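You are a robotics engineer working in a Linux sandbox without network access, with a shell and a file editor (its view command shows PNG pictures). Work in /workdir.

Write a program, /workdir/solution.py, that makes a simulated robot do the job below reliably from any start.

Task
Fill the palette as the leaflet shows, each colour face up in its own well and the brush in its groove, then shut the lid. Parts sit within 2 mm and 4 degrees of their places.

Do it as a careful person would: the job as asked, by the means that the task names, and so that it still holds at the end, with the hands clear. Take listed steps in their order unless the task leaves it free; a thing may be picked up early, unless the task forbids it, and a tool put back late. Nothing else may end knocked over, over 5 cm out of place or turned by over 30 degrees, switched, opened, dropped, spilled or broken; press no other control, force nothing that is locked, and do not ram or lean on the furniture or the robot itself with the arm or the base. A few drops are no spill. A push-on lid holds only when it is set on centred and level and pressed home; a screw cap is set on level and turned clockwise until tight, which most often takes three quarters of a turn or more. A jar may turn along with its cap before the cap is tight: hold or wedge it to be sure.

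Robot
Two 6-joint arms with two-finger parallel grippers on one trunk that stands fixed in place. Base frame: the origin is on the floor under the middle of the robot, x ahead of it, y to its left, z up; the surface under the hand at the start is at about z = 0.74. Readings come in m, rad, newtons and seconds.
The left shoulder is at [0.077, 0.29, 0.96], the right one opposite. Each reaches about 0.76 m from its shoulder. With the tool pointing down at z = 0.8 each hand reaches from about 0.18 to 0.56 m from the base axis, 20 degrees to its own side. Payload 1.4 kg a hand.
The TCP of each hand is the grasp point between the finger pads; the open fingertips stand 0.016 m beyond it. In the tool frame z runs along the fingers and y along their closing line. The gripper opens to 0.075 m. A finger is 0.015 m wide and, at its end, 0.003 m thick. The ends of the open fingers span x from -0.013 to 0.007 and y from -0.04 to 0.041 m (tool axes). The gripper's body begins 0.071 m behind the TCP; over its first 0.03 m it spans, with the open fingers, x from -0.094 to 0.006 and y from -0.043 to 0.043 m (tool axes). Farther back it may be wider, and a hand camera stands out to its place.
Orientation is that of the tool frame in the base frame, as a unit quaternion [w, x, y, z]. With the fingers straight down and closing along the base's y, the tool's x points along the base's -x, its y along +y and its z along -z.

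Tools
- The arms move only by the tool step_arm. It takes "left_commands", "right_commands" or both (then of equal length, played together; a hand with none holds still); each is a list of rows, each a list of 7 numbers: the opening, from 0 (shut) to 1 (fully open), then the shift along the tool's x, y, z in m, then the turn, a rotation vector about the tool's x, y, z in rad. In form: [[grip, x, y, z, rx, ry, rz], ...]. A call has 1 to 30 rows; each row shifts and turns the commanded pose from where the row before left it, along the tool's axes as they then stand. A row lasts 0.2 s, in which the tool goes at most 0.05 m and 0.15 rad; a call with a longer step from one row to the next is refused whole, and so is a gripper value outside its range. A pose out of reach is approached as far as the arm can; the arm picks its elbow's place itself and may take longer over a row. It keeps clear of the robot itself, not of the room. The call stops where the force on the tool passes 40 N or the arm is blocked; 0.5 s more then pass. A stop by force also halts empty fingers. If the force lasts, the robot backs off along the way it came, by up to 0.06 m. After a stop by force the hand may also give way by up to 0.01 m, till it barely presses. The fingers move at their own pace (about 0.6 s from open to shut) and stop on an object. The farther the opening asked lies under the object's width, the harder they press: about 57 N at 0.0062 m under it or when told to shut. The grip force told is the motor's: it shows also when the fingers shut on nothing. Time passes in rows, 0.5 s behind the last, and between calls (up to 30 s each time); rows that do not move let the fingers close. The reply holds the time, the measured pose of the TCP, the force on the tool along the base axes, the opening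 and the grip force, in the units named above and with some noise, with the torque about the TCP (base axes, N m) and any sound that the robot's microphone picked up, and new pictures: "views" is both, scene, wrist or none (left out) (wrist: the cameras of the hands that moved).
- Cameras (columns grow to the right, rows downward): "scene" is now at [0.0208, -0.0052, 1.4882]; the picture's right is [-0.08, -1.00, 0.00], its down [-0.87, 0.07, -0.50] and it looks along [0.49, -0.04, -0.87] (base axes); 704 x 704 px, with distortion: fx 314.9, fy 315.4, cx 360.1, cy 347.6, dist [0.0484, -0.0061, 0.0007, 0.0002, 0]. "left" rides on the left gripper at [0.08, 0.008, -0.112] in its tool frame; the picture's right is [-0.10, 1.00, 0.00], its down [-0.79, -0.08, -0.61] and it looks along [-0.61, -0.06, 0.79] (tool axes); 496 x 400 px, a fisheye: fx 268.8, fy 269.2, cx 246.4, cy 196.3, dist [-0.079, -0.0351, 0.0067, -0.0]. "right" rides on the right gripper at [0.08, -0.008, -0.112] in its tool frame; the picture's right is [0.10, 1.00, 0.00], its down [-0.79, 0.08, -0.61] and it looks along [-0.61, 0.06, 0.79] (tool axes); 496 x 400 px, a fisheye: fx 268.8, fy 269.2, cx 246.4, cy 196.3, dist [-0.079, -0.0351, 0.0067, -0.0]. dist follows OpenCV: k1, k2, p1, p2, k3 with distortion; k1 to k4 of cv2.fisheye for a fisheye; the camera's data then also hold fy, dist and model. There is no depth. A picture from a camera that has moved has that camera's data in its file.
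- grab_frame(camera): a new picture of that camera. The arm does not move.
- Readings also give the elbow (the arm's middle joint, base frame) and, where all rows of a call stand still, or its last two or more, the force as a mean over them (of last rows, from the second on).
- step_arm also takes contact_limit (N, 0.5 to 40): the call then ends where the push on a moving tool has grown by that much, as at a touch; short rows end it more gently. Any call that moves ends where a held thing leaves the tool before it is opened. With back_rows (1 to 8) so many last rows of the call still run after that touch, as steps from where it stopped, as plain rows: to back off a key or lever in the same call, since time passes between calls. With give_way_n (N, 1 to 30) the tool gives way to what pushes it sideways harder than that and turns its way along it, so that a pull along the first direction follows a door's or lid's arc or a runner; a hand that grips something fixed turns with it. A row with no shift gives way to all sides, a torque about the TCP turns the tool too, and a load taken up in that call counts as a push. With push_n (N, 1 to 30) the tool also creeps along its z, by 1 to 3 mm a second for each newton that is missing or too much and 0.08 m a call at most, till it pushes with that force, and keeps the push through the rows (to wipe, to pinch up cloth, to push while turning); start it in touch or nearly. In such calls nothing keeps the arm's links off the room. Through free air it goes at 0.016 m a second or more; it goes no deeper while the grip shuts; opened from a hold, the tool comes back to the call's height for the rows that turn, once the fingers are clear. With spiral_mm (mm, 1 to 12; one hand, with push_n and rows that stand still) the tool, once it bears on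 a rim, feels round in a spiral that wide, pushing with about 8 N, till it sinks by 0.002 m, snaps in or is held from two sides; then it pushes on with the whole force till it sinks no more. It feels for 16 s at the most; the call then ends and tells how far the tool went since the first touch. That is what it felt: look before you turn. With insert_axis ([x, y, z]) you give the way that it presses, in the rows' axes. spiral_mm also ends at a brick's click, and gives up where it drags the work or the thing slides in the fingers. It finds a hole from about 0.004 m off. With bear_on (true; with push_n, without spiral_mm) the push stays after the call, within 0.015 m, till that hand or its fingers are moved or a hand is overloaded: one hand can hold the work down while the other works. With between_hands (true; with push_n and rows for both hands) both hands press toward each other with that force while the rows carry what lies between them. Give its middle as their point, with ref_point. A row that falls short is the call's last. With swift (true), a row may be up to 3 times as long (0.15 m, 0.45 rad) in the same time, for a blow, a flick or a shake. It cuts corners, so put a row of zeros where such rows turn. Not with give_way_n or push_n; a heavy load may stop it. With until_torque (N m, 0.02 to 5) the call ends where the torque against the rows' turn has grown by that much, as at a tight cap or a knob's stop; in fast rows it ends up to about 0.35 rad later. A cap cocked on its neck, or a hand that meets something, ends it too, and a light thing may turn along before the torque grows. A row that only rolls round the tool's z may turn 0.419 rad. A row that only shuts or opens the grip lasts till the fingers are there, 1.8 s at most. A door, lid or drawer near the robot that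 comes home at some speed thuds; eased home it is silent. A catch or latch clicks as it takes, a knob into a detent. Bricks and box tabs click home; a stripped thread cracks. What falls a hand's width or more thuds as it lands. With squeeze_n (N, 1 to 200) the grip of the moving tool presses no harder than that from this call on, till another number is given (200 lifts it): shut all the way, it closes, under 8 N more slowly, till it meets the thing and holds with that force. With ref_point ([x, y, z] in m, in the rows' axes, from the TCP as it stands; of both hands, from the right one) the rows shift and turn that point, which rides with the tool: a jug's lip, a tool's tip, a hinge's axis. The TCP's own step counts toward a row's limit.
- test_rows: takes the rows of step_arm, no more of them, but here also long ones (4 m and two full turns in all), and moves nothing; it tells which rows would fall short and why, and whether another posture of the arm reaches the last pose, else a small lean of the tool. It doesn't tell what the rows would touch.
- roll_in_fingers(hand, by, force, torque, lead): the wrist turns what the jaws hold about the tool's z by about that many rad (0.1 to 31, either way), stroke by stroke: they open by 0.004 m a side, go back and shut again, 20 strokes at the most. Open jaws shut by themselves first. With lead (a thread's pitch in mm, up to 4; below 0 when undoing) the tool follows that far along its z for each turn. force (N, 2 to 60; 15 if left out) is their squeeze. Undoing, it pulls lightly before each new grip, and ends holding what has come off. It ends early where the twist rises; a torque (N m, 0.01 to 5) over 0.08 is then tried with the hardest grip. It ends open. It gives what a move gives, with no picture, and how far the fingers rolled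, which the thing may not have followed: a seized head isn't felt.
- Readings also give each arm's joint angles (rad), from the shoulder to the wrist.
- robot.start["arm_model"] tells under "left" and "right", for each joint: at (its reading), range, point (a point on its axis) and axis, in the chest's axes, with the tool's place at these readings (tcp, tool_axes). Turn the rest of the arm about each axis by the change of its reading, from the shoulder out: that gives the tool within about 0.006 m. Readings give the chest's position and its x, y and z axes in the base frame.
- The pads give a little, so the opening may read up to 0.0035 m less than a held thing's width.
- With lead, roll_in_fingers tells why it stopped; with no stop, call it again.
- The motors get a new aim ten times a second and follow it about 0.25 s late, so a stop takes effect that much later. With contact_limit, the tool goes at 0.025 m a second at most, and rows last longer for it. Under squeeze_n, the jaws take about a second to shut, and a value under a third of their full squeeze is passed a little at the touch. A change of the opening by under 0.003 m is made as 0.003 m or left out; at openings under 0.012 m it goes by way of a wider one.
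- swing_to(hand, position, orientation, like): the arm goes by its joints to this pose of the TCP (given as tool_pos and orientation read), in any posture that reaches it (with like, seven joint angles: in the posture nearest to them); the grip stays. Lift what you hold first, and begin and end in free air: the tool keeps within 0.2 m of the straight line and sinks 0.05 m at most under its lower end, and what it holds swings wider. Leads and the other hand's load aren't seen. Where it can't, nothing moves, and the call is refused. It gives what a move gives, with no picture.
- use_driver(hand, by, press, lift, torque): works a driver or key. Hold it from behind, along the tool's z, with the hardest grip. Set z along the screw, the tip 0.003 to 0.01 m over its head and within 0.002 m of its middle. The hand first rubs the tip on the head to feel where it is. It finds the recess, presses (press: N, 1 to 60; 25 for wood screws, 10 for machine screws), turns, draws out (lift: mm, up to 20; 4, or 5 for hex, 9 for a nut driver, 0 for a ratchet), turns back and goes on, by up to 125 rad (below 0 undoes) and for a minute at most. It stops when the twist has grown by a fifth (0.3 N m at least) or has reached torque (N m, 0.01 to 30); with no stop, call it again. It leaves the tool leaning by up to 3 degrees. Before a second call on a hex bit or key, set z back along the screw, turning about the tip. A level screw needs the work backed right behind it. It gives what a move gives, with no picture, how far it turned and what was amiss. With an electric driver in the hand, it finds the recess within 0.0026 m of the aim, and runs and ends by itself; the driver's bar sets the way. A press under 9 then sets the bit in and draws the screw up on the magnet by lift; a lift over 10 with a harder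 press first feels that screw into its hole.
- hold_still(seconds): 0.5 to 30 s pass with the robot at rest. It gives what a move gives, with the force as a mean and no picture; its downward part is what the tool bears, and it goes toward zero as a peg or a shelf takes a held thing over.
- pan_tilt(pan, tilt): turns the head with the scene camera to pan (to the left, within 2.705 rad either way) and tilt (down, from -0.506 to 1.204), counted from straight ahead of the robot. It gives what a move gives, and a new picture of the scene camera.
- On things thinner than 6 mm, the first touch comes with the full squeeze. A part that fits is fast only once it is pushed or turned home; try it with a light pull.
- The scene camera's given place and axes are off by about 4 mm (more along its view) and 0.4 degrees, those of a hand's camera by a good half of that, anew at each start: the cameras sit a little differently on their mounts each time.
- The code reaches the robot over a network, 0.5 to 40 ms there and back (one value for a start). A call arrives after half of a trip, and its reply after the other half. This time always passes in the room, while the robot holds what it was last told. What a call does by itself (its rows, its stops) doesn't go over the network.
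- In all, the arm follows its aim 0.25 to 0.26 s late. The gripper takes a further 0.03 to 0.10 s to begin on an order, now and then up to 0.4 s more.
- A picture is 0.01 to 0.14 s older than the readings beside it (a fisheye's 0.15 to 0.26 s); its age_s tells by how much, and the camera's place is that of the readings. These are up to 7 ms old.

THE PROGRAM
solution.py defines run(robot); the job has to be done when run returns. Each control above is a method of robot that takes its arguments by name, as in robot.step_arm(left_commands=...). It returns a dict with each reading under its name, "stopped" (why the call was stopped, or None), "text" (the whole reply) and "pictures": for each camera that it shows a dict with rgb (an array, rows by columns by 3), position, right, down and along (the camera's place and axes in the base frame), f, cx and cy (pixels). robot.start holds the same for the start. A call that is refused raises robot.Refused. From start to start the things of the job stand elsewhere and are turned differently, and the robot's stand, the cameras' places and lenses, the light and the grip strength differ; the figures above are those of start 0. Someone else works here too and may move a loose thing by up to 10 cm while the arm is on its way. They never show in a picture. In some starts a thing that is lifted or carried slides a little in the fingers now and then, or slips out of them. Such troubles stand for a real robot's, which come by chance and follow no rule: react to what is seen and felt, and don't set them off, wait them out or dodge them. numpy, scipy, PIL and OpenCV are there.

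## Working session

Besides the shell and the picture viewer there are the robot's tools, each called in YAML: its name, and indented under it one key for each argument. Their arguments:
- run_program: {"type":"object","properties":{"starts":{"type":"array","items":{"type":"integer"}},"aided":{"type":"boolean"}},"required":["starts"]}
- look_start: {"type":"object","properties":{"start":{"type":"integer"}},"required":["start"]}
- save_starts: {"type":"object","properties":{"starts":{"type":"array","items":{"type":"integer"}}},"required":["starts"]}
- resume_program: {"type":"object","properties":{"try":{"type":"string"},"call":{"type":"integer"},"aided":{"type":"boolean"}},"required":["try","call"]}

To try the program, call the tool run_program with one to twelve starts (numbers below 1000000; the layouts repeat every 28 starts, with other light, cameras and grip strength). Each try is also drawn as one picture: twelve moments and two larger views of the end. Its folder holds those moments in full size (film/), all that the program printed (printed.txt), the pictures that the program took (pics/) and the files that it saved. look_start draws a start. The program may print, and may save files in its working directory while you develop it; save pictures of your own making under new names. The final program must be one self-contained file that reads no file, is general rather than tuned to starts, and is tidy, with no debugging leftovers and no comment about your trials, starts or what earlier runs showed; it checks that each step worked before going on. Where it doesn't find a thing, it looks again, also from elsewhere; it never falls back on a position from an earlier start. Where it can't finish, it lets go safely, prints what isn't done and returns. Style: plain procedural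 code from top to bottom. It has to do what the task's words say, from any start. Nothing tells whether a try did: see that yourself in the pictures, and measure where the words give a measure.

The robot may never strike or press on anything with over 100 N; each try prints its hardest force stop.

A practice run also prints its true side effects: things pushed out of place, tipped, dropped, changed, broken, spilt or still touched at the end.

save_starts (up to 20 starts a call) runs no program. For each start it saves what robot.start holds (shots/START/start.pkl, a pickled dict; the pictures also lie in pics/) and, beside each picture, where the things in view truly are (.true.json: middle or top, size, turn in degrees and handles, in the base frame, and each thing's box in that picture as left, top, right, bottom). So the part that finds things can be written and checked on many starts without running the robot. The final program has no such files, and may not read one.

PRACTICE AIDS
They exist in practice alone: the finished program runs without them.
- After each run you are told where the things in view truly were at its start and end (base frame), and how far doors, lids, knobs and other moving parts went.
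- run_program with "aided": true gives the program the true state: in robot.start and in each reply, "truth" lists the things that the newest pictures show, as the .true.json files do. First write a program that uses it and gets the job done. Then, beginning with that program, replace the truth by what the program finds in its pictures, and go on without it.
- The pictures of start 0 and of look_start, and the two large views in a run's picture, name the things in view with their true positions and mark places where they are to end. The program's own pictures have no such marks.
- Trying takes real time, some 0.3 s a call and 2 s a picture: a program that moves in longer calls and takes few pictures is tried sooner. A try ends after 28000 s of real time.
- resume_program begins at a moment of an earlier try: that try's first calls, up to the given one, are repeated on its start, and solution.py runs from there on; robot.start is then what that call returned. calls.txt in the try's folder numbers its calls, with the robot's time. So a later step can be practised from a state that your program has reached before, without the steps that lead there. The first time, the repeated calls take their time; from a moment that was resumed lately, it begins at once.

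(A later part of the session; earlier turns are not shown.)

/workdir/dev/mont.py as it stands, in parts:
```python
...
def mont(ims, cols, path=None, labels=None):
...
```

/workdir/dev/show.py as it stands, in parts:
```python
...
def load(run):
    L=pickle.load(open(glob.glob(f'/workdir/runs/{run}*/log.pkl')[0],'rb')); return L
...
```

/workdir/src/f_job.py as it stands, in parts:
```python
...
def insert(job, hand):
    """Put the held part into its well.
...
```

```bash
cd /workdir; cat src/e_look.py; cat src/z_dev.py; cat dev/mont.py; head -130 runs/029_start204/calls.txt
```

```text
# ---------------------------------------------------------------- looking

def find_case_from_head(job):
    """The case's pose in the head camera's newest picture, or None."""
    searches = [((0.45, 0, TABLE_Z + CASE_HEIGHT), (0.25, 0.4), np.radians(np.arange(0, 360, 5)))]
    if job.case:
        searches.insert(0, (job.case.pose[:3, 3], (0.012, 0.012), [yaw_of(job.case.pose)]))
    for search in searches:
        score, pose = spot_case(job.scene, job.parts, *search)
        say("head case %.2f" % score) if score < 0.75 else None  #DEV
        if score > (0.55 if search is searches[-1] else job.case_score - 0.1):
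            job.case_score = score
            pose = fit_case(job.scene, job.parts, pose, (3, 2, 1.5))[0]
            return flat_frame(*pose[:2, 3], TABLE_Z + CASE_HEIGHT, yaw_of(pose))
    return None


def doubt_of(job, case, part, missed=()):
    """How much a match for the part is doubted at each place.

    Parts that are in must not be taken for it, nor the case's blank corners for the cream pan,
    and a place is doubted more for each close look that has missed the part there.
    """
    decoys = [(*other.well, 0.014) for other in job.parts if other.placed]
    decoys += [(x, -0.041, 0.018) for x in (-0.094, 0.094) if part.name == "cream"]
    places = [(*carry(case.pose, [x, y, 0])[:2], radius, 1.0) for x, y, radius in decoys]
    places += [(*pose[:2, 3], 0.025, 0.1) for pose in missed]
    return lambda x, y: sum(weight * (np.hypot(x - a, y - b) < radius) for a, b, radius, weight in places)


def well_is_empty(job, part):
    """Whether the head camera's newest picture shows the dark floor of the part's well."""
    line = np.outer(np.linspace(-0.5, 0.5, 9), [part.shape.well[0], 0, 0])
    colours = sample(job.scene.rgb, project(job.scene, carry(job.case.pose @ seat_of(part), line))[None])
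    return np.median(colours.max(-1)) < (0.35 + max(part.colour)) / 2


def find_part_from_head(job, part):
    """The part's pose in the head camera's newest picture, or None."""
    level, doubt = TABLE_Z + part.shape.lying, doubt_of(job, job.case, part, part.missed)
    if part.loose and not well_is_empty(job, part):
        seat = job.case.pose @ seat_of(part)
        score, pose = spot_part(job.scene, part, seat[:3, 3], (0.015, 0.015), ALL_YAWS, doubt)
        say("head at well", part.name, "%.2f" % score)  #DEV
        return pose if score > 0.5 else seat
    score, pose = spot_part(job.scene, part, (0.43, 0, level), (0.25, 0.6), ALL_YAWS, doubt)
    if part.pose is not None:
        near_score, near_pose = spot_part(job.scene, part, (*part.pose[:2, 3], level), (0.03, 0.03), ALL_YAWS, doubt)
        if near_score + 0.25 > score:
            score, pose = near_score + 0.1, near_pose
    say("head", part.name, "%.2f" % score, None if pose is None else pose[:2, 3].round(3))  #DEV
    return pose if score > 0.35 else None


def find_part_from_hands(job, part):
    """The part's pose as the hand cameras show it from several places over the table, or None."""
    best_score, best = 0.45, None
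    for hand in job.hands:
        for x, y, yaw, lean in ((0.33, 0.42, 0.3, 0.1), (0.45, 0.38, 0.0, 0.5), (0.47, 0.16, -0.3, 0.5),
                                (0.44, 0.02, -0.6, 0.5), (0.3, 0.1, -0.6, 0.1)):
            lookout = aim_poses([x, y * hand.side, OVER_THE_LID, yaw * hand.side, lean, 0])[0]
            if travel(job, hand, job.case, lookout, grip=FULL_OPENING, look=True):
                see_case(job, hand, search=True)
                below = (max(x, 0.38), y * hand.side, TABLE_Z + part.shape.lying)
                doubt = doubt_of(job, hand.case, part, part.missed)
                score, pose = spot_part(hand.view, part, below, (0.17, 0.17), ALL_YAWS, doubt)
                say("search", hand.name, "%.2f" % score, None if pose is None else pose[:2, 3].round(3))  #DEV
                if score > best_score and track_part(hand, part, pose, loose_slack(part.shape), 0.65) is not None:
                    best_score, best = score, pose
            else: say("search: not reached", hand.name, x, y)  #DEV
        hand.case = job.case
        park(job, hand)
    return best


def note_place(job, part, pose):
    """Take it that the part lies at pose, if that is given; tells whether it is."""
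    if pose is None:
        return False
    if part.failed and not close_to(pose, part.pose, 0.02, np.inf):
        part.failed = []
    part.pose = pose
    part.loose = (abs(carry(inverse(job.case.pose), pose[:3, 3])[:2]) < CASE_HALF).all()
    return True


def survey(job, part=None):
    """Park the hands and find the case, and the part if one is named, with the head camera."""
    for hand in job.hands:
        park(job, hand)
    for pan, tilt in ((0.0, 1.0), (0.35, 0.9), (-0.35, 0.9), (0.0, 1.2)):
        job.scene = head_view(job.robot.pan_tilt(pan=pan, tilt=tilt)["pictures"]["scene"])
        dev_scene(job.scene)  #DEV
        pose = find_case_from_head(job)
        if pose is None:
            continue
        if not job.case or not close_to(pose, job.case.pose, 0.008, 0.06):
            say("case at", pose[:2, 3].round(3), np.degrees(yaw_of(pose)).round())  #DEV
            job.case = SimpleNamespace(pose=pose, lid=LID_OPEN)
            for hand in job.hands:
                hand.case = job.case
        if part is None or note_place(job, part, find_part_from_head(job, part)):
            return True
    return False


def close_to(pose, other, distance, angle, period=2 * np.pi):
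    return (np.linalg.norm(pose[:2, 3] - other[:2, 3]) < distance
            and abs(wrap(yaw_of(pose) - yaw_of(other), period)) < angle)


def calibrate(job, hand):
    """Measure the hand camera's white and its true place on the gripper.

    The brightest of several pictures shows the dark fingers against a light ground.
    """
    brightest = 0
    for index, (y, yaw) in enumerate(((0.05, -0.6), (0.25, -0.9), (0.12, 0.1), (0.36, 0.6), (-0.03, -1.1))):
        pose = aim_poses([0.29, y * hand.side, 0.9, yaw * hand.side, 0.05, 0])[0]
        if not travel(job, hand, job.case, pose, grip=FULL_OPENING, look=True):
            continue
        if np.isscalar(brightest):
            hand.white = table_white(hand.view).astype(np.float32)
        view = hand_view(hand, hand.view.picture)
        view.rgb = brightest = np.maximum(brightest, view.rgb)
        mount, share = fit_mount(view)
        say("mount", hand.name, six(inverse(hand.given_mount) @ mount), "%.2f" % share)  #DEV
        if share > 0.6:
            hand.mount = mount
        if share > 0.8 and index >= 2:
            break
    park(job, hand)


def on_ray(view, seen, point, normal=None):
    """The pose slid along the camera's ray into a plane through point.

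    A pan's bearing is seen much better than its distance. Without a normal the distance is kept.
    """
    eye = view.camera[:3, 3]
    ray = seen[:3, 3] - eye
    normal = ray if normal is None else normal
    return frame(eye + ray * ((point - eye) @ normal) / (ray @ normal), seen[:3, :3])


def track_part(hand, part, guess, slack, least=0.55):
    """The part's pose in the hand's newest picture, where it is near guess; else None."""
    fits = [fit_part(hand.view, part, guess, NARROW, slack),
            fit_part(hand.view, part, guess, NARROW, slack, by_colour=False),
            fit_part(hand.view, part, guess, WIDE, slack)]
    dev_pick = np.argmax([share - doubt for (_, share), doubt in zip(fits, (0, 0.15, 0.1))])  #DEV
    pose, share = fits[np.argmax([share - doubt for (_, share), doubt in zip(fits, (0, 0.15, 0.1))])]
    dev_note("part", pose=pose, name=part.name, share=share)  #DEV
    say("FIT", part.name, dev_pick, np.round([s for _, s in fits], 2)) if share < 0.7 or dev_pick else None  #DEV
    return pose if share > least else None


def see_part(job, hand, part, guess):
    """Search the hand's newest picture for the part; gives its pose, turned like guess, or None."""
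    yaws = yaw_of(guess) + np.radians(np.arange(-20, 21, 5))
    score, pose = spot_part(hand.view, part, guess[:3, 3], (0.045, 0.045), yaws, doubt_of(job, hand.case, part))
    say("spot", part.name, "%.2f" % score)  #DEV
    if score < 0.35:
        return None
    if part.shape is ROUND:
        pose = flat_frame(*pose[:3, 3], yaw_of(guess))
    return track_part(hand, part, pose, loose_slack(part.shape))


def see_held(hand):
    """Check that the part is still in the jaws, and see in the newest picture how it sits there."""
    part, grasp, view = hand.held, hand.grasp, hand.view
    if hand.opening < grasp.width - 0.004:
        return False
    grasp.tool = between_jaws(grasp, grasp.tool)
    before = view.tool @ inverse(grasp.tool)
    seen = track_part(hand, part, before, held_slack(part, grasp))
    if seen is not None:
        hand.dev_range = (np.linalg.norm(seen[:3, 3] - view.camera[:3, 3]) - np.linalg.norm(before[:3, 3] - view.camera[:3, 3])) * 1000  #DEV
        grasp.tool = between_jaws(grasp, inverse(on_ray(view, seen, before[:3, 3])) @ view.tool)
    return seen is not None or part.name == "cream"  # In the gripper's shadow its outline may not show.


def see_case(job, hand, search=False):
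    """Bring the hand's idea of the case's pose up to date from its newest picture."""
    view, pose = hand.view, hand.case.pose
    free = view.free.copy()
    if hand.held:
        blank_out(free, view, carry(view.tool @ inverse(hand.grasp.tool), body_points(hand.held.shape)), 2)
    if search:
        yaws = yaw_of(pose) + np.radians(np.arange(-8, 9, 4))
        score, pose = spot_case(view, job.parts, pose[:3, 3], (0.07, 0.07), yaws, free)
        say("spot case %.2f" % score) if score < 0.7 else None  #DEV
        if score < 0.45:
            return False
    pose, share = fit_case(view, job.parts, pose, WIDE if search else NARROW, free)
    if share < 0.93:
        pose, share = max((pose, share), fit_case(view, job.parts, pose, WIDE, free), key=lambda fit: fit[1])
    dev_note("case", pose=pose, share=share, placed=[p.name for p in job.parts if p.placed])  #DEV
    hand.dev_share = share  #DEV
    found_again = search and close_to(pose, hand.case.pose, 0.006, 0.05)
    if share < (0.55 if found_again else 0.67):
        say("case share %.2f" % share)  #DEV
        return not search and see_case(job, hand, search=True)
    hand.case = SimpleNamespace(pose=pose, lid=hand.case.lid)
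    return True


def case_is_near(job, hand):
    """Whether the hand's newest picture shows the case about where the head camera last saw it."""
    return see_case(job, hand, search=True) and close_to(hand.case.pose, job.case.pose, 0.04, 0.2)


def pose_on_case(hand, part, seen, sunk=True):
    """The pose of a pan that lies on the case: on its face, tipped into a well or, if it may be, sunk in one."""
    case = hand.case.pose

    def at_height(height):
        return on_ray(hand.view, seen, carry(case, height * UP), case[:3, 2])

    low = inverse(case) @ at_height(part.shape.seated)
    if tilt_of(low) < LEVEL:
        in_a_well = min(np.linalg.norm(low[:2, 3] - well) for _, well, _ in LEAFLET.values()) < CENTRED
        return at_height(part.shape.seated if sunk and in_a_well else part.shape.height)
    low_edge = -(outline(part.shape, part.shape.half)[0] @ low[2, :3]).min()
    return at_height(min(part.shape.seated + low_edge, part.shape.height))


def pan_off_seat(hand, part):
    """The pan's pose relative to its seat as the hand's newest picture shows it, or None."""
    seat = hand.case.pose @ seat_of(part)
    fits = [fit_part(hand.view, part, seat, reaches, loose_slack(part.shape, 0.2))
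            for reaches in (NARROW[1:], NARROW, WIDE)]
    seen, share = max(fits, key=lambda fit: fit[1])
    dev_note("part", pose=seen, name=part.name, share=share)  #DEV
    free = inverse(seat) @ seen
    off = inverse(seat) @ on_ray(hand.view, seen, seat[:3, 3], seat[:3, 2])
    say("seated?", part.name, "%.2f" % share, six(free), "pinned", (off[:2, 3] * 1000).round(2), dev_truth(part))  #DEV
    if share < 0.7:
        return None
    if tilt_of(off) < LEVEL and np.hypot(*off[:2, 3]) < CENTRED and free[2, 3] < 0.004:
        return off
    return inverse(seat) @ pose_on_case(hand, part, seen, sunk=False)


def brush_off_seat(job, part):
    """The brush's pose relative to its seat, or None.

    It is seen from the front, where an end that rests on the rim stands out as if turned.
    """
    _, pose, hand = min(((*plan_front_view(hand, part), hand) for hand in job.hands), key=lambda plan: plan[0])
    park(job, *(other for other in job.hands if other is not hand))
    if not (travel(job, hand, hand.case, pose, look=True) and case_is_near(job, hand)):
        return None
    view, seat = hand.view, hand.case.pose @ seat_of(part)

    def back_and_ends(pose):
        back, _, *ends = part_edges(view, part, pose, view.free)
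        return [back, *ends]

    seen, share = fit_pose(view, seat, back_and_ends, WIDE, (0.02, 0.02, 1e-5, 1e-4, 1e-4, 0.3))
    dev_note("part", pose=seen, name=part.name, share=share)  #DEV
    say("seated? brush %.2f" % share, six(inverse(seat) @ seen), "eye", (carry(inverse(seat), view.camera[:3, 3]) * 1000).round(), "%.2f" % hand.dev_share, dev_truth(part))  #DEV
    return inverse(seat) @ seen if share > 0.7 else None


def is_seated(part, off):
    if part.shape is BRUSH:
        handle = np.outer([-1, 1], [part.shape.face[0], 0, 0])
        return abs(carry(off, handle) - handle)[:, :2].max() < 0.003
    return tilt_of(off) < LEVEL and np.hypot(*off[:2, 3]) < CENTRED and off[2, 3] < 0.001


def way_to_seat(part, off):
    """Along which way in the case's frame the part is best pushed, and how short it is of its seat."""
    way = unit((off[:3, 2] if tilt_of(off) > LEVEL else -off[:3, 3]) * [1, 1, 0])
    if part.shape is not ROUND:
        axis = 0 if part.shape is BRUSH else abs(way).argmax()
        way = np.eye(3)[axis] * np.copysign(1, way[axis])
    return way, max(-off[:3, 3] @ way, ASIDE)


def check_seat(job, hand, part):
    """See whether a part that lies on the case sits in its well; gives its pose relative to its seat, or None.

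    A pan is judged by the hand's newest picture.
    """
    if part.shape is BRUSH:
        off = brush_off_seat(job, part)
    else:
        off = pan_off_seat(hand, part) if see_case(job, hand) else None
    if off is not None and is_seated(part, off):
        part.placed, part.loose = True, False
    return off
import pickle, time, os  #DEV
DEVLOG = []  #DEV
def dev_call(hand, reply, options):  #DEV
    DEVLOG.append(dict(kind="call", hand=hand.name, t=reply["time_s"], cmd=hand.command, read=hand.reading, F=hand.force, op=hand.opening, stopped=reply["stopped"], options=options, text=reply["text"], truth=reply.get("truth")))  #DEV
    if reply["stopped"] or "heard" in reply["text"] or "sound" in reply["text"]: say("   !", reply["time_s"], hand.name, reply["stopped"], [l for l in reply["text"].split("\n") if "sound" in l or "heard" in l])  #DEV
DEVN = [0]  #DEV
def dev_view(hand):  #DEV
    DEVN[0] += 1  #DEV
    p = dict(hand.view.picture); p["rgb"] = cv2.imencode(".png", p["rgb"])[1]  #DEV
    DEVLOG.append(dict(kind="view", n=DEVN[0], hand=hand.name, picture=p, op=hand.opening, mount=hand.mount, given_mount=hand.given_mount, reading=hand.reading, white=hand.white))  #DEV
def dev_note(kind, **k):  #DEV
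    DEVLOG.append(dict(kind=kind, n=DEVN[0], **k))  #DEV
def dev_save():  #DEV
    pickle.dump(DEVLOG, open("log.pkl", "wb"))  #DEV
def six(pose):  #DEV
    return "[%.2f %.2f %.2f | %.1f %.1f %.1f]" % (*pose[:3, 3] * 1000, *np.degrees(Rotation.from_matrix(pose[:3, :3]).as_rotvec()))  #DEV
def say(*a):  #DEV
    with open("dev.txt", "a") as f: print("#%d" % DEVN[0], *a, file=f)  #DEV
SETTLE = []  #DEV
def dev_scene(view):  #DEV
    DEVN[0] += 1  #DEV
    p = dict(view.picture); p["rgb"] = cv2.imencode(".png", p["rgb"])[1]  #DEV
    DEVLOG.append(dict(kind="view", n=DEVN[0], hand="scene", picture=p))  #DEV
def dev_truth(part):  #DEV
    t = [e["truth"] for e in DEVLOG if e["kind"] == "call"][-1]  #DEV
    if not t: return ""  #DEV
    t = t["things"] if isinstance(t, dict) else t  #DEV
    c = [x for x in t if x["name"] == "palette case"]  #DEV
    if not c: return "?"  #DEV
    C = flat_frame(*c[0]["centre"][:2], 0.751, np.radians(c[0]["yaw"]))  #DEV
    o = [(carry(inverse(C @ flat_frame(*part.well, 0)), x["centre"]) * 1000, x.get("tilt")) for x in t if x["name"].endswith((" pan", "d brush"))]  #DEV
    d, tilt = min(o, key=lambda x: np.linalg.norm(x[0]))  #DEV
    return "TRUTH %s tilt %s" % (d.round(0), tilt)  #DEV
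_run = run  #DEV
def run(robot):  #DEV
    try: _run(robot)  #DEV
    finally: dev_save()  #DEV
import cv2, numpy as np, sys
def mont(ims, cols, path=None, labels=None):
    h=max(i.shape[0] for i in ims); w=max(i.shape[1] for i in ims)
    rows=(len(ims)+cols-1)//cols
    out=np.zeros((rows*h,cols*w,3),np.uint8)
    for k,i in enumerate(ims):
        if i.ndim==2: i=cv2.cvtColor(i,cv2.COLOR_GRAY2BGR)
        y,x=(k//cols)*h,(k%cols)*w
        out[y:y+i.shape[0],x:x+i.shape[1]]=i
        if labels: cv2.putText(out,str(labels[k]),(x+3,y+15),0,0.5,(0,255,255),1)
    if path: cv2.imwrite(path,out)
    return out
1 2.4 s step_arm
2 4.1 s step_arm
3 5.2 s pan_tilt
4 13.0 s step_arm
5 15.4 s step_arm
6 18.8 s step_arm
7 21.7 s step_arm
8 25.4 s step_arm
9 27.8 s step_arm
10 31.2 s step_arm
11 34.0 s step_arm
12 40.8 s step_arm
13 42.0 s step_arm
14 42.8 s step_arm
15 43.5 s step_arm
16 44.5 s step_arm
17 45.3 s step_arm
18 46.0 s step_arm
19 47.0 s step_arm
20 47.8 s step_arm
21 48.6 s step_arm
22 51.1 s step_arm
23 52.1 s step_arm
24 52.8 s step_arm
25 53.6 s step_arm
26 54.3 s step_arm
27 55.1 s step_arm
28 55.8 s step_arm
29 56.7 s step_arm
30 57.4 s step_arm
31 58.2 s step_arm
32 58.9 s step_arm
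33 59.7 s step_arm
34 60.4 s step_arm
35 61.2 s step_arm
36 61.9 s step_arm
37 62.7 s step_arm
38 64.0 s step_arm
39 65.0 s step_arm
40 66.1 s step_arm
41 70.3 s step_arm
42 71.3 s pan_tilt
43 73.5 s pan_tilt
44 76.6 s step_arm
45 77.8 s step_arm
46 78.6 s step_arm
47 79.3 s step_arm
48 80.1 s step_arm
49 80.8 s step_arm
50 81.8 s step_arm
51 83.4 s step_arm
52 84.3 s step_arm
53 85.3 s step_arm
54 86.1 s step_arm
55 86.9 s step_arm
56 87.6 s step_arm
57 88.4 s step_arm
58 89.1 s step_arm
59 89.9 s step_arm
60 90.6 s step_arm
61 91.6 s step_arm
62 94.2 s step_arm
63 95.2 s step_arm
64 96.3 s step_arm
65 103.7 s step_arm
66 105.6 s step_arm
67 106.6 s step_arm
68 107.5 s step_arm
69 108.5 s step_arm
70 109.5 s step_arm
71 110.4 s step_arm
72 111.2 s step_arm
73 112.5 s step_arm
74 113.5 s step_arm
75 115.0 s step_arm
76 119.4 s step_arm
77 120.5 s pan_tilt
78 124.3 s step_arm
79 125.5 s step_arm
80 126.3 s step_arm
81 127.0 s step_arm
82 127.8 s step_arm
83 128.6 s step_arm
84 129.3 s step_arm
85 130.3 s step_arm
86 131.7 s step_arm
87 132.6 s step_arm
88 133.6 s step_arm
89 134.4 s step_arm
90 135.1 s step_arm
91 135.9 s step_arm
92 136.6 s step_arm
93 137.4 s step_arm
94 138.1 s step_arm
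95 139.1 s step_arm
96 141.5 s step_arm
97 142.5 s step_arm
98 143.6 s step_arm
99 147.6 s step_arm
100 148.8 s step_arm
101 149.6 s step_arm
102 150.3 s step_arm
103 151.1 s step_arm
104 152.0 s step_arm
105 152.9 s step_arm
106 153.8 s step_arm
107 154.6 s step_arm
108 155.6 s step_arm
109 156.4 s step_arm
110 157.2 s step_arm
111 157.9 s step_arm
112 158.7 s step_arm
113 159.4 s step_arm
114 160.2 s step_arm
115 161.1 s step_arm
116 162.0 s step_arm
117 162.7 s step_arm
118 163.5 s step_arm
119 164.8 s step_arm
120 165.6 s step_arm
121 166.3 s step_arm
122 167.1 s step_arm
123 167.8 s step_arm
124 168.6 s step_arm
125 169.3 s step_arm
126 170.5 s step_arm
127 172.0 s step_arm
128 176.7 s step_arm
129 177.7 s pan_tilt
130 181.0 s step_arm
```

```bash
cd /workdir; python - <<'E'
import sys,glob,re,cv2
sys.path.insert(0,'dev')
from mont import mont
fs=sorted(glob.glob('runs/029_start204/pics/*_scene.png'),key=lambda f:int(re.findall(r'(\d+)_scene',f)[0]))
print([int(re.findall(r'(\d+)_scene',f)[0]) for f in fs])
ims=[cv2.imread(f)[130:480,130:580] for f in fs[:12]]
mont(ims,4,'view/a.png',[f.split('/')[-1] for f in fs[:12]])
E
```

```text
[0, 3, 52, 53, 94, 153, 188, 220, 238, 255, 256, 360, 375, 391, 392, 493, 509, 527, 528, 633, 651, 667, 668, 785, 802, 818, 819, 926, 943, 960, 961, 1063, 1080, 1096, 1097, 1197, 1214, 1231, 1232, 1329, 1346, 1367, 1368, 1479, 1496, 1512, 1513, 1614, 1630, 1646, 1647, 1740, 1756, 1773, 1774, 1872, 1888, 1905, 1906, 2005, 2022, 2039, 2040, 2156, 2173, 2190, 2191, 2296, 2313, 2330, 2331, 2429, 2447, 2464, 2465, 2584, 2601, 2618, 2619, 2739, 2756, 2773, 2774]
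```

View /workdir/view/a.png

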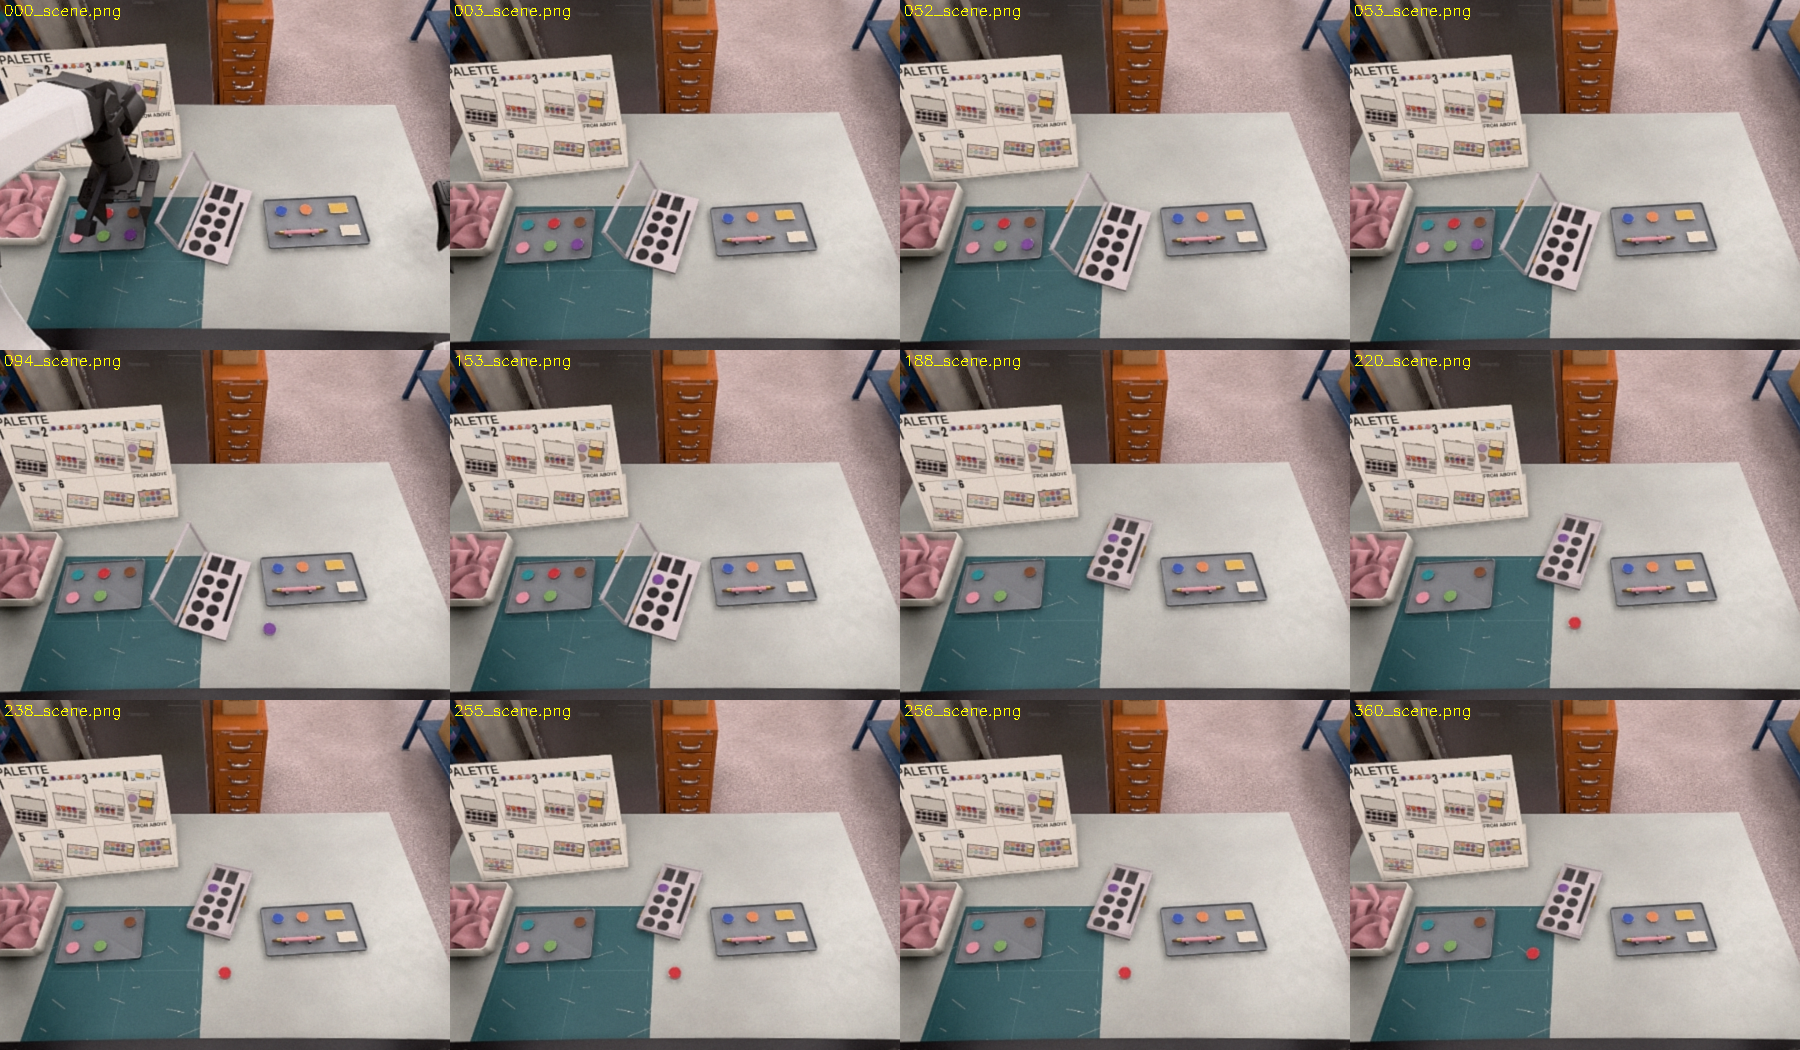

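```bash
cd /workdir; python - <<'E'
import sys,glob,re,cv2,json
import numpy as np
sys.path.insert(0,'dev')
from mont import mont
fs=sorted(glob.glob('runs/029_start204/pics/*_*.png'),key=lambda f:int(re.findall(r'(\d+)_[a-z]+.png',f)[0]))
fs=[f for f in fs if 153<int(re.findall(r'(\d+)_[a-z]+.png',f)[0])<205 and 'scene' not in f]
for f in fs:
    j=json.load(open(f[:-3]+'json')); print(f.split('/')[-1], np.round(j['position'],3), np.round(j['along'],2), np.round(j['right'],2))
ims=[cv2.imread(f) for f in fs[:12]]
mont(ims,4,'view/a.png',[f.split('/')[-1] for f in fs[:12]])
E
sed -n 129,175p runs/029_start204/calls.txt | tr '\n' ';'; cat src/c_plan.py
```

```text
154_left.png [0.423 0.319 0.928] [ 0.5   0.22 -0.84] [-0.42  0.91 -0.01]
160_left.png [0.424 0.31  0.896] [ 0.49  0.2  -0.85] [-0.41  0.91 -0.02]
164_left.png [0.425 0.31  0.881] [ 0.49  0.2  -0.85] [-0.41  0.91 -0.02]
174_left.png [0.421 0.311 0.883] [ 0.51  0.21 -0.84] [-0.41  0.91 -0.02]
179_left.png [0.422 0.312 0.884] [ 0.51  0.21 -0.84] [-0.41  0.91 -0.03]
180_left.png [0.421 0.313 0.884] [ 0.51  0.21 -0.83] [-0.41  0.91 -0.03]
185_left.png [0.498 0.136 0.922] [-0.21 -0.52 -0.83] [ 0.93 -0.37 -0.  ]
201_left.png [0.269 0.013 0.909] [ 0.55 -0.05 -0.84] [ 0.1  1.  -0. ]
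202_left.png [0.396 0.102 0.899] [ 0.69 -0.28 -0.67] [0.38 0.92 0.02]
129 177.7 s pan_tilt;130 181.0 s step_arm;131 182.2 s step_arm;132 182.9 s step_arm;133 183.7 s step_arm;134 184.4 s step_arm;135 185.2 s step_arm;136 186.1 s step_arm;137 187.7 s step_arm;138 188.7 s step_arm;139 189.6 s step_arm;140 190.4 s step_arm;141 191.2 s step_arm;142 191.9 s step_arm;143 192.7 s step_arm;144 193.4 s step_arm;145 194.2 s step_arm;146 194.9 s step_arm;147 195.7 s step_arm;148 196.4 s step_arm;149 197.4 s step_arm;150 198.2 s step_arm;151 198.9 s step_arm;152 199.7 s step_arm;153 200.6 s step_arm;154 203.0 s step_arm;155 204.1 s step_arm;156 205.2 s step_arm;157 212.3 s step_arm;158 214.4 s step_arm;159 221.5 s step_arm;160 223.3 s step_arm;161 224.3 s pan_tilt;162 233.8 s step_arm;163 235.5 s step_arm;164 236.5 s step_arm;165 237.4 s step_arm;166 238.4 s step_arm;167 239.3 s step_arm;168 240.3 s step_arm;169 241.3 s step_arm;170 242.0 s step_arm;171 243.3 s step_arm;172 244.5 s step_arm;173 246.1 s step_arm;174 249.2 s step_arm;175 250.6 s step_arm;# ---------------------------------------------------------------- reach and room
# An aim is (x, y, z, yaw, lean, roll) of the fingertips. Yaw is the way from the hand's
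# camera to the fingers, lean tips the fingers that way, roll tips them sideways.

def aim_poses(aims):
    aims = np.atleast_2d(aims)
    poses = np.tile(np.eye(4), (len(aims), 1, 1))
    poses[:, :3, :3] = Rotation.from_euler("ZYX", aims[:, 3:] * [1, -1, 1]).as_matrix() @ POINTING_DOWN
    poses[:, :3, 3] = aims[:, :3] - poses[:, :3, :3] @ TIP
    return poses


def aim_of(hand, pose):
    yaw, lean, roll = Rotation.from_matrix(pose[:3, :3] @ POINTING_DOWN).as_euler("ZYX")
    tip = carry(pose, TIP)
    return unwound(hand, np.r_[tip, yaw, -lean, roll])


def unwound(hand, aims):
    """The same aims with their yaw counted from the way in which the arm reaches out."""
    aims = np.array(aims, float)
    outward = np.arctan2(aims[..., 1] - hand.shoulder[1], aims[..., 0] - hand.shoulder[0])
    aims[..., 3] = outward + wrap(aims[..., 3] - outward)
    return aims


def spare_reach(hand, poses):
    """How far each pose lies within the arm's limits, in m; a radian counts as 0.1 m."""
    axes = poses[:, :3, :3]
    wrist = poses[:, :3, 3] + axes @ WRIST - hand.shoulder
    outward = unit(wrist * [1, 1, 0])
    sideways = np.einsum("ni,nij->nj", np.cross(UP, outward), axes)
    pitch = np.arctan2((outward * axes[:, :, 2]).sum(1), -axes[:, 2, 2])
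    radial = np.hypot(wrist[:, 0], wrist[:, 1]) - SHOULDER_OFFSET - WRIST_LINK * np.sin(pitch)
    height = wrist[:, 2] + WRIST_LINK * np.cos(pitch)
    span = np.hypot(radial, height)
    bend = np.arccos(np.clip((span ** 2 + FOREARM ** 2 - UPPER_ARM ** 2) / (2 * span * FOREARM), -1, 1))
    wrist_bend = np.arctan2(height, radial) - bend - pitch + np.pi / 2
    wrist_turn = abs(np.arctan2(sideways[:, 0], sideways[:, 1]))
    corners = np.vstack([box_points([0.097], [-0.024, 0.024], [-0.095, -0.13]),
                         box_points([-0.094, 0.008], [-0.046, 0.046], [-0.101])])
    x, _, z = (axes @ corners.T + poses[:, :3, 3:]).transpose(1, 0, 2)
    off_trunk = 2 * np.maximum(x - TRUNK_FRONT, z - TRUNK_TOP).min(1)
    return np.min([UPPER_ARM + FOREARM - span, span - 0.14, 0.1 * (WRIST_BEND_LIMIT - wrist_bend),
                   0.1 * (WRIST_TURN_LIMIT - wrist_turn), off_trunk], 0)


def hull_points(opening):
    """Points all over the gripper, its camera and the wrist, in the tool frame."""
    fingers = [finger_points(opening, side, np.arange(0, 0.081, 0.016)) for side in (-1, 1)]
    body = box_points(np.linspace(-0.094, 0.008, 6), np.linspace(-0.046, 0.046, 5), [-0.068, -0.085, -0.101])
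    camera = box_points([0.062, 0.097], [-0.024, 0, 0.024], [-0.095, -0.13])
    stalk = box_points([0.0, 0.02, 0.04], [-0.012, 0.012], [-0.11, -0.14])
    motor = np.vstack([outline(ROUND, (0.033, 0.033), 0.025)[0] + [WRIST[0], 0, z]
                       for z in np.arange(-0.12, -0.23, -0.025)])
    return np.vstack([*fingers, body, camera, stalk, motor])


def lid_frame(angle):
    """The lid in the case's frame: x along the hinge, y away from it, z out of its inner face."""
    return frame((0, HINGE_Y, 0), turn([np.pi - angle, 0, 0]))


def lid_room(case, poses, points):
    """For each pose of the tool, the gap between these points of it and the lid."""
    middle = case.pose @ lid_frame(case.lid) @ frame((0, LID_LENGTH / 2, -LID_THICKNESS / 2))
    relative = (inverse(middle) @ poses).astype(np.float32)
    inside = relative[:, :3, :3] @ np.float32(points.T) + relative[:, :3, 3:]
    half = np.float32([CASE_HALF[0], LID_LENGTH / 2, LID_THICKNESS / 2])[:, None]
    return np.sqrt(np.square(np.maximum(abs(inside) - half, 0)).sum(1).min(1))


def lean_cost(lean):
    return (lean / 0.45) ** 2 + (lean / 0.65) ** 8


def awkwardness(hand, case, poses, opening):
    """A cost for working in each pose; infinite out of reach or too near the lid."""
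    spare = np.minimum(spare_reach(hand, poses), spare_reach(hand, shifted(poses, 0.02 * UP)))
    room = lid_room(case, poses, hull_points(opening))
    lean = np.arccos(np.clip(-poses[:, 2, 2], -1, 1))
    cost = lean_cost(lean) + (np.maximum(0.036 - spare, 0) / 0.012) ** 2
    cost += (np.maximum(0.035 - room, 0) / 0.013) ** 2 + (np.maximum(0.011 - room, 0) / 0.003) ** 2
    # Leaning brings the camera low, so it should then hang toward the robot, over bare table.
    cost += np.maximum(lean - 0.4, 0) * 8 * poses[:, 1, 0] ** 2
    return np.where((spare > 0.002) & (room > 0.001) & (lean < MOST_LEAN), cost, np.inf)


def grasp_of(shape, grip_turn, lean):
    """A way to hold a part: the tool's pose in the part's frame, and the part's width between the jaws."""
    return SimpleNamespace(tool=aim_poses([0, 0, -shape.bite, grip_turn, lean, 0])[0],
                           turn=grip_turn, lean=lean, width=2 * shape.half[0 if grip_turn else 1])


def between_jaws(grasp, tool):
    """The nearest pose of the tool in the held part's frame that the shut jaws allow."""
    forward, left, _ = turn(UP * grasp.turn).T
    tip = carry(tool, TIP)
    return aim_poses([*(tip - left * (left @ tip)), grasp.turn, np.arctan2(forward @ tool[:3, 2], -tool[2, 2]), 0])[0]


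def best_taking(job, hand, part, grasp):
    """How best to take the part, as (cost, its turned pose). Ways like failed ones cost more."""
    turned = np.array([part.pose @ flat_frame(0, 0, 0, angle) for angle in part.shape.turns])
    tools = turned @ grasp.tool
    costs = awkwardness(hand, job.case, tools, grasp.width + 0.012)
    costs += 30 * clutter(job.scene, part, tools, grasp.width)
    sight = np.linspace(hand.mount[:3, 3], TIP, 20)
    costs += 400 * np.maximum(0.02 - lid_room(job.case, shifted(tools, 0.02 * UP), sight), 0)
    for failed in part.failed:
        apart = Rotation.from_matrix(failed[:3, :3].T @ tools[:, :3, :3]).magnitude()
        costs += (1.5 + 0.4 * costs) * np.exp(-(apart / 0.35) ** 2)
    return costs.min(), turned[costs.argmin()]


def laid_on_rim(part, angle, offset=(0, 0, 0)):
    """The part's pose in the case's frame when it lies level with its well's rim."""
    return shifted(flat_frame(*part.well, part.shape.height, angle), offset)


def best_entry(hand, case, part, grasp, favoured=None):
    """How best to bring the part to its well, as (cost, the angle by which it is turned there)."""
    angles = part.shape.turns
    tools = np.array([case.pose @ laid_on_rim(part, angle) @ grasp.tool for angle in angles])
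    costs = np.mean([awkwardness(hand, case, tools @ frame((0, aside, 0)), grasp.width + 0.005)
                     for aside in (-ASIDE, ASIDE)], 0)
    best = np.argmin(costs - (angles == favoured))
    return costs[best], angles[best]


def plan_push(hand, case, part, way, short):
    """How the shut fingertips push a part that is so short of its well along way.

    Gives the cost, and the pose in the case's frame at which they would touch the seated part.
    """
    askew, leans, rolls = box_points(np.radians(np.arange(0, 360, 15)), np.radians(np.arange(0, 46, 5)), [0]).T
    poses = aim_poses(np.c_[np.zeros((len(askew), 3)), np.arctan2(way[1], way[0]) + askew, leans, rolls])
    ends = box_points(np.linspace(TIP_BACK, TIP_FRONT, 8), [-0.0025, 0.0025], TIP[2] - np.array([0, 0.002, 0.004]))
    for pose in poses:
        points = carry(pose, ends)
        points = points[points[:, 2] < points[:, 2].min() + 0.005]
        leading = points[points @ way > (points @ way).max() - 0.001].mean(0)
        pose[:3, 3] += np.r_[part.well - way[:2] * part.shape.half - leading[:2], PUSH_HEIGHT - points[:, 2].min()]
    costs = np.mean([awkwardness(hand, case, case.pose @ shifted(poses, -back * way), 0)
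                     for back in (0, short + 0.004)], 0)
    # A finger's flat side pushes best, its edge less well and its corner worst.
    costs += np.cos(askew) ** 2 + 1.5 * np.sin(2 * askew) ** 2
    return costs.min(), poses[costs.argmin()]


def hardest_step(job, shift):
    """The cost of the hardest well that is left to fill, or of the lid, with the case so shifted."""
    case = SimpleNamespace(pose=shifted(job.case.pose, shift), lid=job.case.lid)
    wells = [min(best_entry(hand, case, part, grasp_of(part.shape, grip_turn, lean))[0] + lean_cost(lean)
                 for hand in job.hands for grip_turn in part.shape.grip_turns
                 for lean in np.radians(np.arange(0, 46, 5)))
             for part in job.parts if not part.placed]
    return max(*wells, 1.6 * best_lid_push(job, case)[0])


def plan_case_pull(job, hand):
    """Where to pinch a wall beside an empty well, as (cost, pose in the case's frame)."""
    wells = np.array([part.well for part in job.parts if part.shape is ROUND and not part.placed])
    walls = [(np.array([x, -0.0535]), np.array([0, 1]), 1.0) for x in (-0.05, 0, 0.05)]
    walls += [((a + b) / 2, b - a, 0.0) for a in wells for b in wells if 0 < np.linalg.norm(b - a) < 0.045]
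    poses = aim_poses([[*middle, -0.003, np.arctan2(across[1], across[0]) + yaw, lean, 0] for middle, across, _ in walls
                       for yaw in (-np.pi / 2, np.pi / 2) for lean in np.radians([0, 10, 20, 30])])
    costs = np.repeat([cost for *_, cost in walls], 8)
    for shift in (np.zeros(3), CASE_PULL):
        case = SimpleNamespace(pose=shifted(job.case.pose, shift), lid=job.case.lid)
        costs = costs + awkwardness(hand, case, case.pose @ poses, WALL_OPENING)
    costs += (((job.case.pose @ poses)[:, 1, 3] - job.case.pose[1, 3]) / 0.04) ** 2
    return costs.min(), poses[costs.argmin()]


def plan_front_view(hand, part):
    """Where the tool's camera sees the brush aslant from the case's front, as (cost, pose)."""
    seat = hand.case.pose @ seat_of(part)
    aims = np.array([[*carry(seat, place), yaw_of(seat) + yaw, lean, 0]
                     for place in box_points(np.arange(-0.09, 0.1, 0.03), np.arange(-0.13, 0, 0.03), [0.04])
                     for yaw in np.radians(np.arange(0, 181, 15)) for lean in np.radians([0, 12, 24, 36])])
    poses = aim_poses(aims)
    eyes = carry(inverse(seat), (poses @ hand.mount)[:, :3, 3])
    costs = awkwardness(hand, hand.case, poses, hand.opening) + (np.linalg.norm(eyes, axis=1) / 0.1) ** 2
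    costs += ((np.arctan2(-eyes[:, 1], eyes[:, 2]) - 0.87) / 0.1) ** 2
    wanted = carry(seat, box_points(np.linspace(-0.05, 0.05, 5), [-0.012, 0.008, 0.04], [0]))
    on_tool = (wanted - poses[:, None, :3, 3]) @ poses[:, :3, :3]
    pixels = project(hand.view, carry(hand.view.tool, on_tool.reshape(-1, 3)))
    costs += 30 * (1 - sample(hand.view.free, pixels.reshape(len(poses), -1, 2)).mean(1))
    return costs.min(), poses[costs.argmin()]


def ways_to_hold(job, part):
    """All pairs of hand and grasp, and what it costs each of them to bring the part into its well."""
    ways = [(hand, grasp_of(part.shape, grip_turn, lean)) for hand in job.hands
            for grip_turn in part.shape.grip_turns for lean in np.radians(np.arange(-5, 46, 5))]
    return ways, np.array([best_entry(hand, hand.case, part, grasp)[0] for hand, grasp in ways])


def plan_transfer(job, part):
    """Choose hand and grasp, as (hand, grasp, whether the part is first set down again)."""
    ways, entering = ways_to_hold(job, part)
    taking = np.array([best_taking(job, hand, part, grasp)[0] for hand, grasp in ways])
    afresh = np.min(entering + [lean_cost(grasp.lean) for _, grasp in ways])
    stop_over = taking.min() + STOP_OVER_COST * (1 + 2 * part.set_downs) + afresh < np.min(taking + entering)
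    costs = taking if stop_over else taking + entering
    job.dev_costs = np.round([np.min(taking + entering), taking.min(), entering.min()], 1)  #DEV
    return (*ways[costs.argmin()], stop_over) if np.isfinite(costs.min()) else None


def plan_set_down(job, hand):
    """The tool's pose for leaving the held part where it can then be taken in the best way."""
    part = hand.held
    ways, entering = ways_to_hold(job, part)
    taker, grasp = ways[np.argmin(entering + [lean_cost(grasp.lean) for _, grasp in ways])]
    spots, spot_costs = free_spots(job.scene, job.case, part)
    turned = np.array([flat_frame(*spot, TABLE_Z + part.shape.height, angle)
                       for spot in spots for angle in ROUND.turns])
    leaving = awkwardness(hand, job.case, turned @ hand.grasp.tool, hand.grasp.width + 0.005)
    taking = awkwardness(taker, job.case, turned @ grasp.tool, grasp.width + 0.012).reshape(len(spots), -1)
    taking = np.min([np.roll(taking, round(angle / ROUND.turns[1]), 1) for angle in part.shape.turns], 0)
    costs = leaving + (np.minimum(taking, 50) + spot_costs[:, None]).ravel()
    say("spot cost", costs.min().round(1), leaving[costs.argmin()].round(1), taking.ravel()[costs.argmin()].round(1), taker.name)  #DEV
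    return turned[costs.argmin()] @ hand.grasp.tool


def stand_off(hand, case, pose, opening, rise):
    """A pose so far above this one, and aside if the lid or the arm's reach calls for it."""
    steps = np.arange(-0.04, 0.041, 0.01)
    shifts = box_points(steps, steps, [rise])
    poses = np.array([shifted(pose, shift) for shift in shifts])
    lack = np.maximum(0.034 - lid_room(case, poses, hull_points(opening)), 0)
    lack += 2 * np.maximum(0.014 - spare_reach(hand, poses), 0)
    return poses[np.argmin(lack + 0.2 * np.linalg.norm(shifts[:, :2], axis=1))]


def aims_between(start, goal, pace):
    count = int(np.linalg.norm((goal - start) * AIM_SCALE) / pace) + 1
    return np.linspace(start, goal, count + 1)[1:]


def find_route(hand, case, start, goal, points):
    """Aims that lead from start to goal within reach and clear of the lid, or None.

    A held part is carried low where that can be done, lest it fall far.
    """
    def margins(aims):
        poses = aim_poses(aims)
        return np.c_[lid_room(case, poses, points), spare_reach(hand, poses)]

    def passable(a, b):
        aims = aims_between(a, b, 0.012)
        wanted = np.array([0.035, 0.012])
        for end, margin in zip((start, goal), at_ends):
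            away = np.linalg.norm((aims - end) * AIM_SCALE, axis=1)[:, None]
            wanted = np.minimum(wanted, margin - 0.003 + away * [0.15, 0.03])
        return (margins(aims) >= wanted).all()

    at_ends = margins([start, goal])
    ways = box_points([-0.09, -0.04, 0, 0.04], [-0.08, -0.04, 0, 0.04, 0.08], [0])
    vias = [end + np.r_[way, 0, 0, 0] for end in (start, goal) for way in ways]
    for x, y, share in box_points([0.21, 0.27, 0.35], np.linspace(-0.36, 0.36, 9), [0, 0.5, 1]):
        vias.append(np.r_[x, y, (start + share * (goal - start))[2:]])
    vias = np.vstack([vias, np.array(vias) * [1, 1, 0, 1, 1, 1] + [0, 0, OVER_THE_LID, 0, 0, 0]])
    nodes = np.vstack([start, goal, vias[(margins(vias) > [0.03, 0.008]).all(1)]])
    lengths = np.linalg.norm((nodes[:, None] - nodes) * AIM_SCALE, axis=2) + 0.02
    if hand.held:
        lengths += 0.5 * (np.maximum.outer(nodes[:, 2], nodes[:, 2]) >= OVER_THE_LID)
    passed = set()
    while True:
        toward_goal = dijkstra(lengths, indices=1, return_predecessors=True)[1]
        if toward_goal[0] < 0:
            return None
        path = [0]
        while path[-1] != 1:
            path.append(toward_goal[path[-1]])
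        for leg in zip(path, path[1:]):
            if leg not in passed and not passable(*nodes[list(leg)]):
                lengths[leg] = lengths[leg[::-1]] = np.inf
                break
            passed.add(leg)
        else:
            return nodes[path]


def plan_lid_push(hand, case, along):
    """Aims by which the shut fingers lead the lid down from behind, as (cost, aims).

    They bear on it near its free edge, so far along the hinge.
    """
    points = np.vstack([hull_points(0), *(finger_points(0, side, np.arange(0, 0.08, 0.004)) for side in (-1, 1))])
    gaps, leans, _ = box_points(np.arange(0.002, 0.06, 0.003), np.radians(np.arange(0, 61, 5)), [0]).T
    total, path = 0.0, []
    for angle in np.linspace(case.lid, 0, 13):
        lid = SimpleNamespace(pose=case.pose, lid=angle)
        tips = carry(case.pose @ lid_frame(angle), np.c_[0 * gaps + along, 0 * gaps + LID_LENGTH - 0.018,
                                                         -LID_THICKNESS - gaps])
        outward = np.arctan2(*(tips - hand.shoulder).T[1::-1])
        aims = np.c_[tips, outward, leans, 0 * leans]
        poses = aim_poses(aims)
        spare = np.minimum(spare_reach(hand, poses), spare_reach(hand, shifted(poses, 0.03 * UP)))
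        costs = gaps / 0.03 + leans ** 2 + (np.maximum(0.035 - spare, 0) / 0.015) ** 2
        too_low = (leans > MOST_LEAN) & (tips[:, 2] < TABLE_Z + 0.07)
        costs[(lid_room(lid, poses, points) < 0.0005) | (spare < 0) | too_low] = np.inf
        total += costs.min()
        path.append(aims[costs.argmin()])
    return total, np.array(path)


def best_lid_push(job, case):
    """The best way to lead the lid down, as (cost, aims, hand)."""
    plans = []
    for hand in job.hands:
        for along in (-0.085, -0.045, 0, 0.045, 0.085):
            cost, aims = plan_lid_push(hand, case, along)
            plans.append((cost + 10 * abs(along), aims, hand))
    return min(plans, key=lambda plan: plan[0])
```

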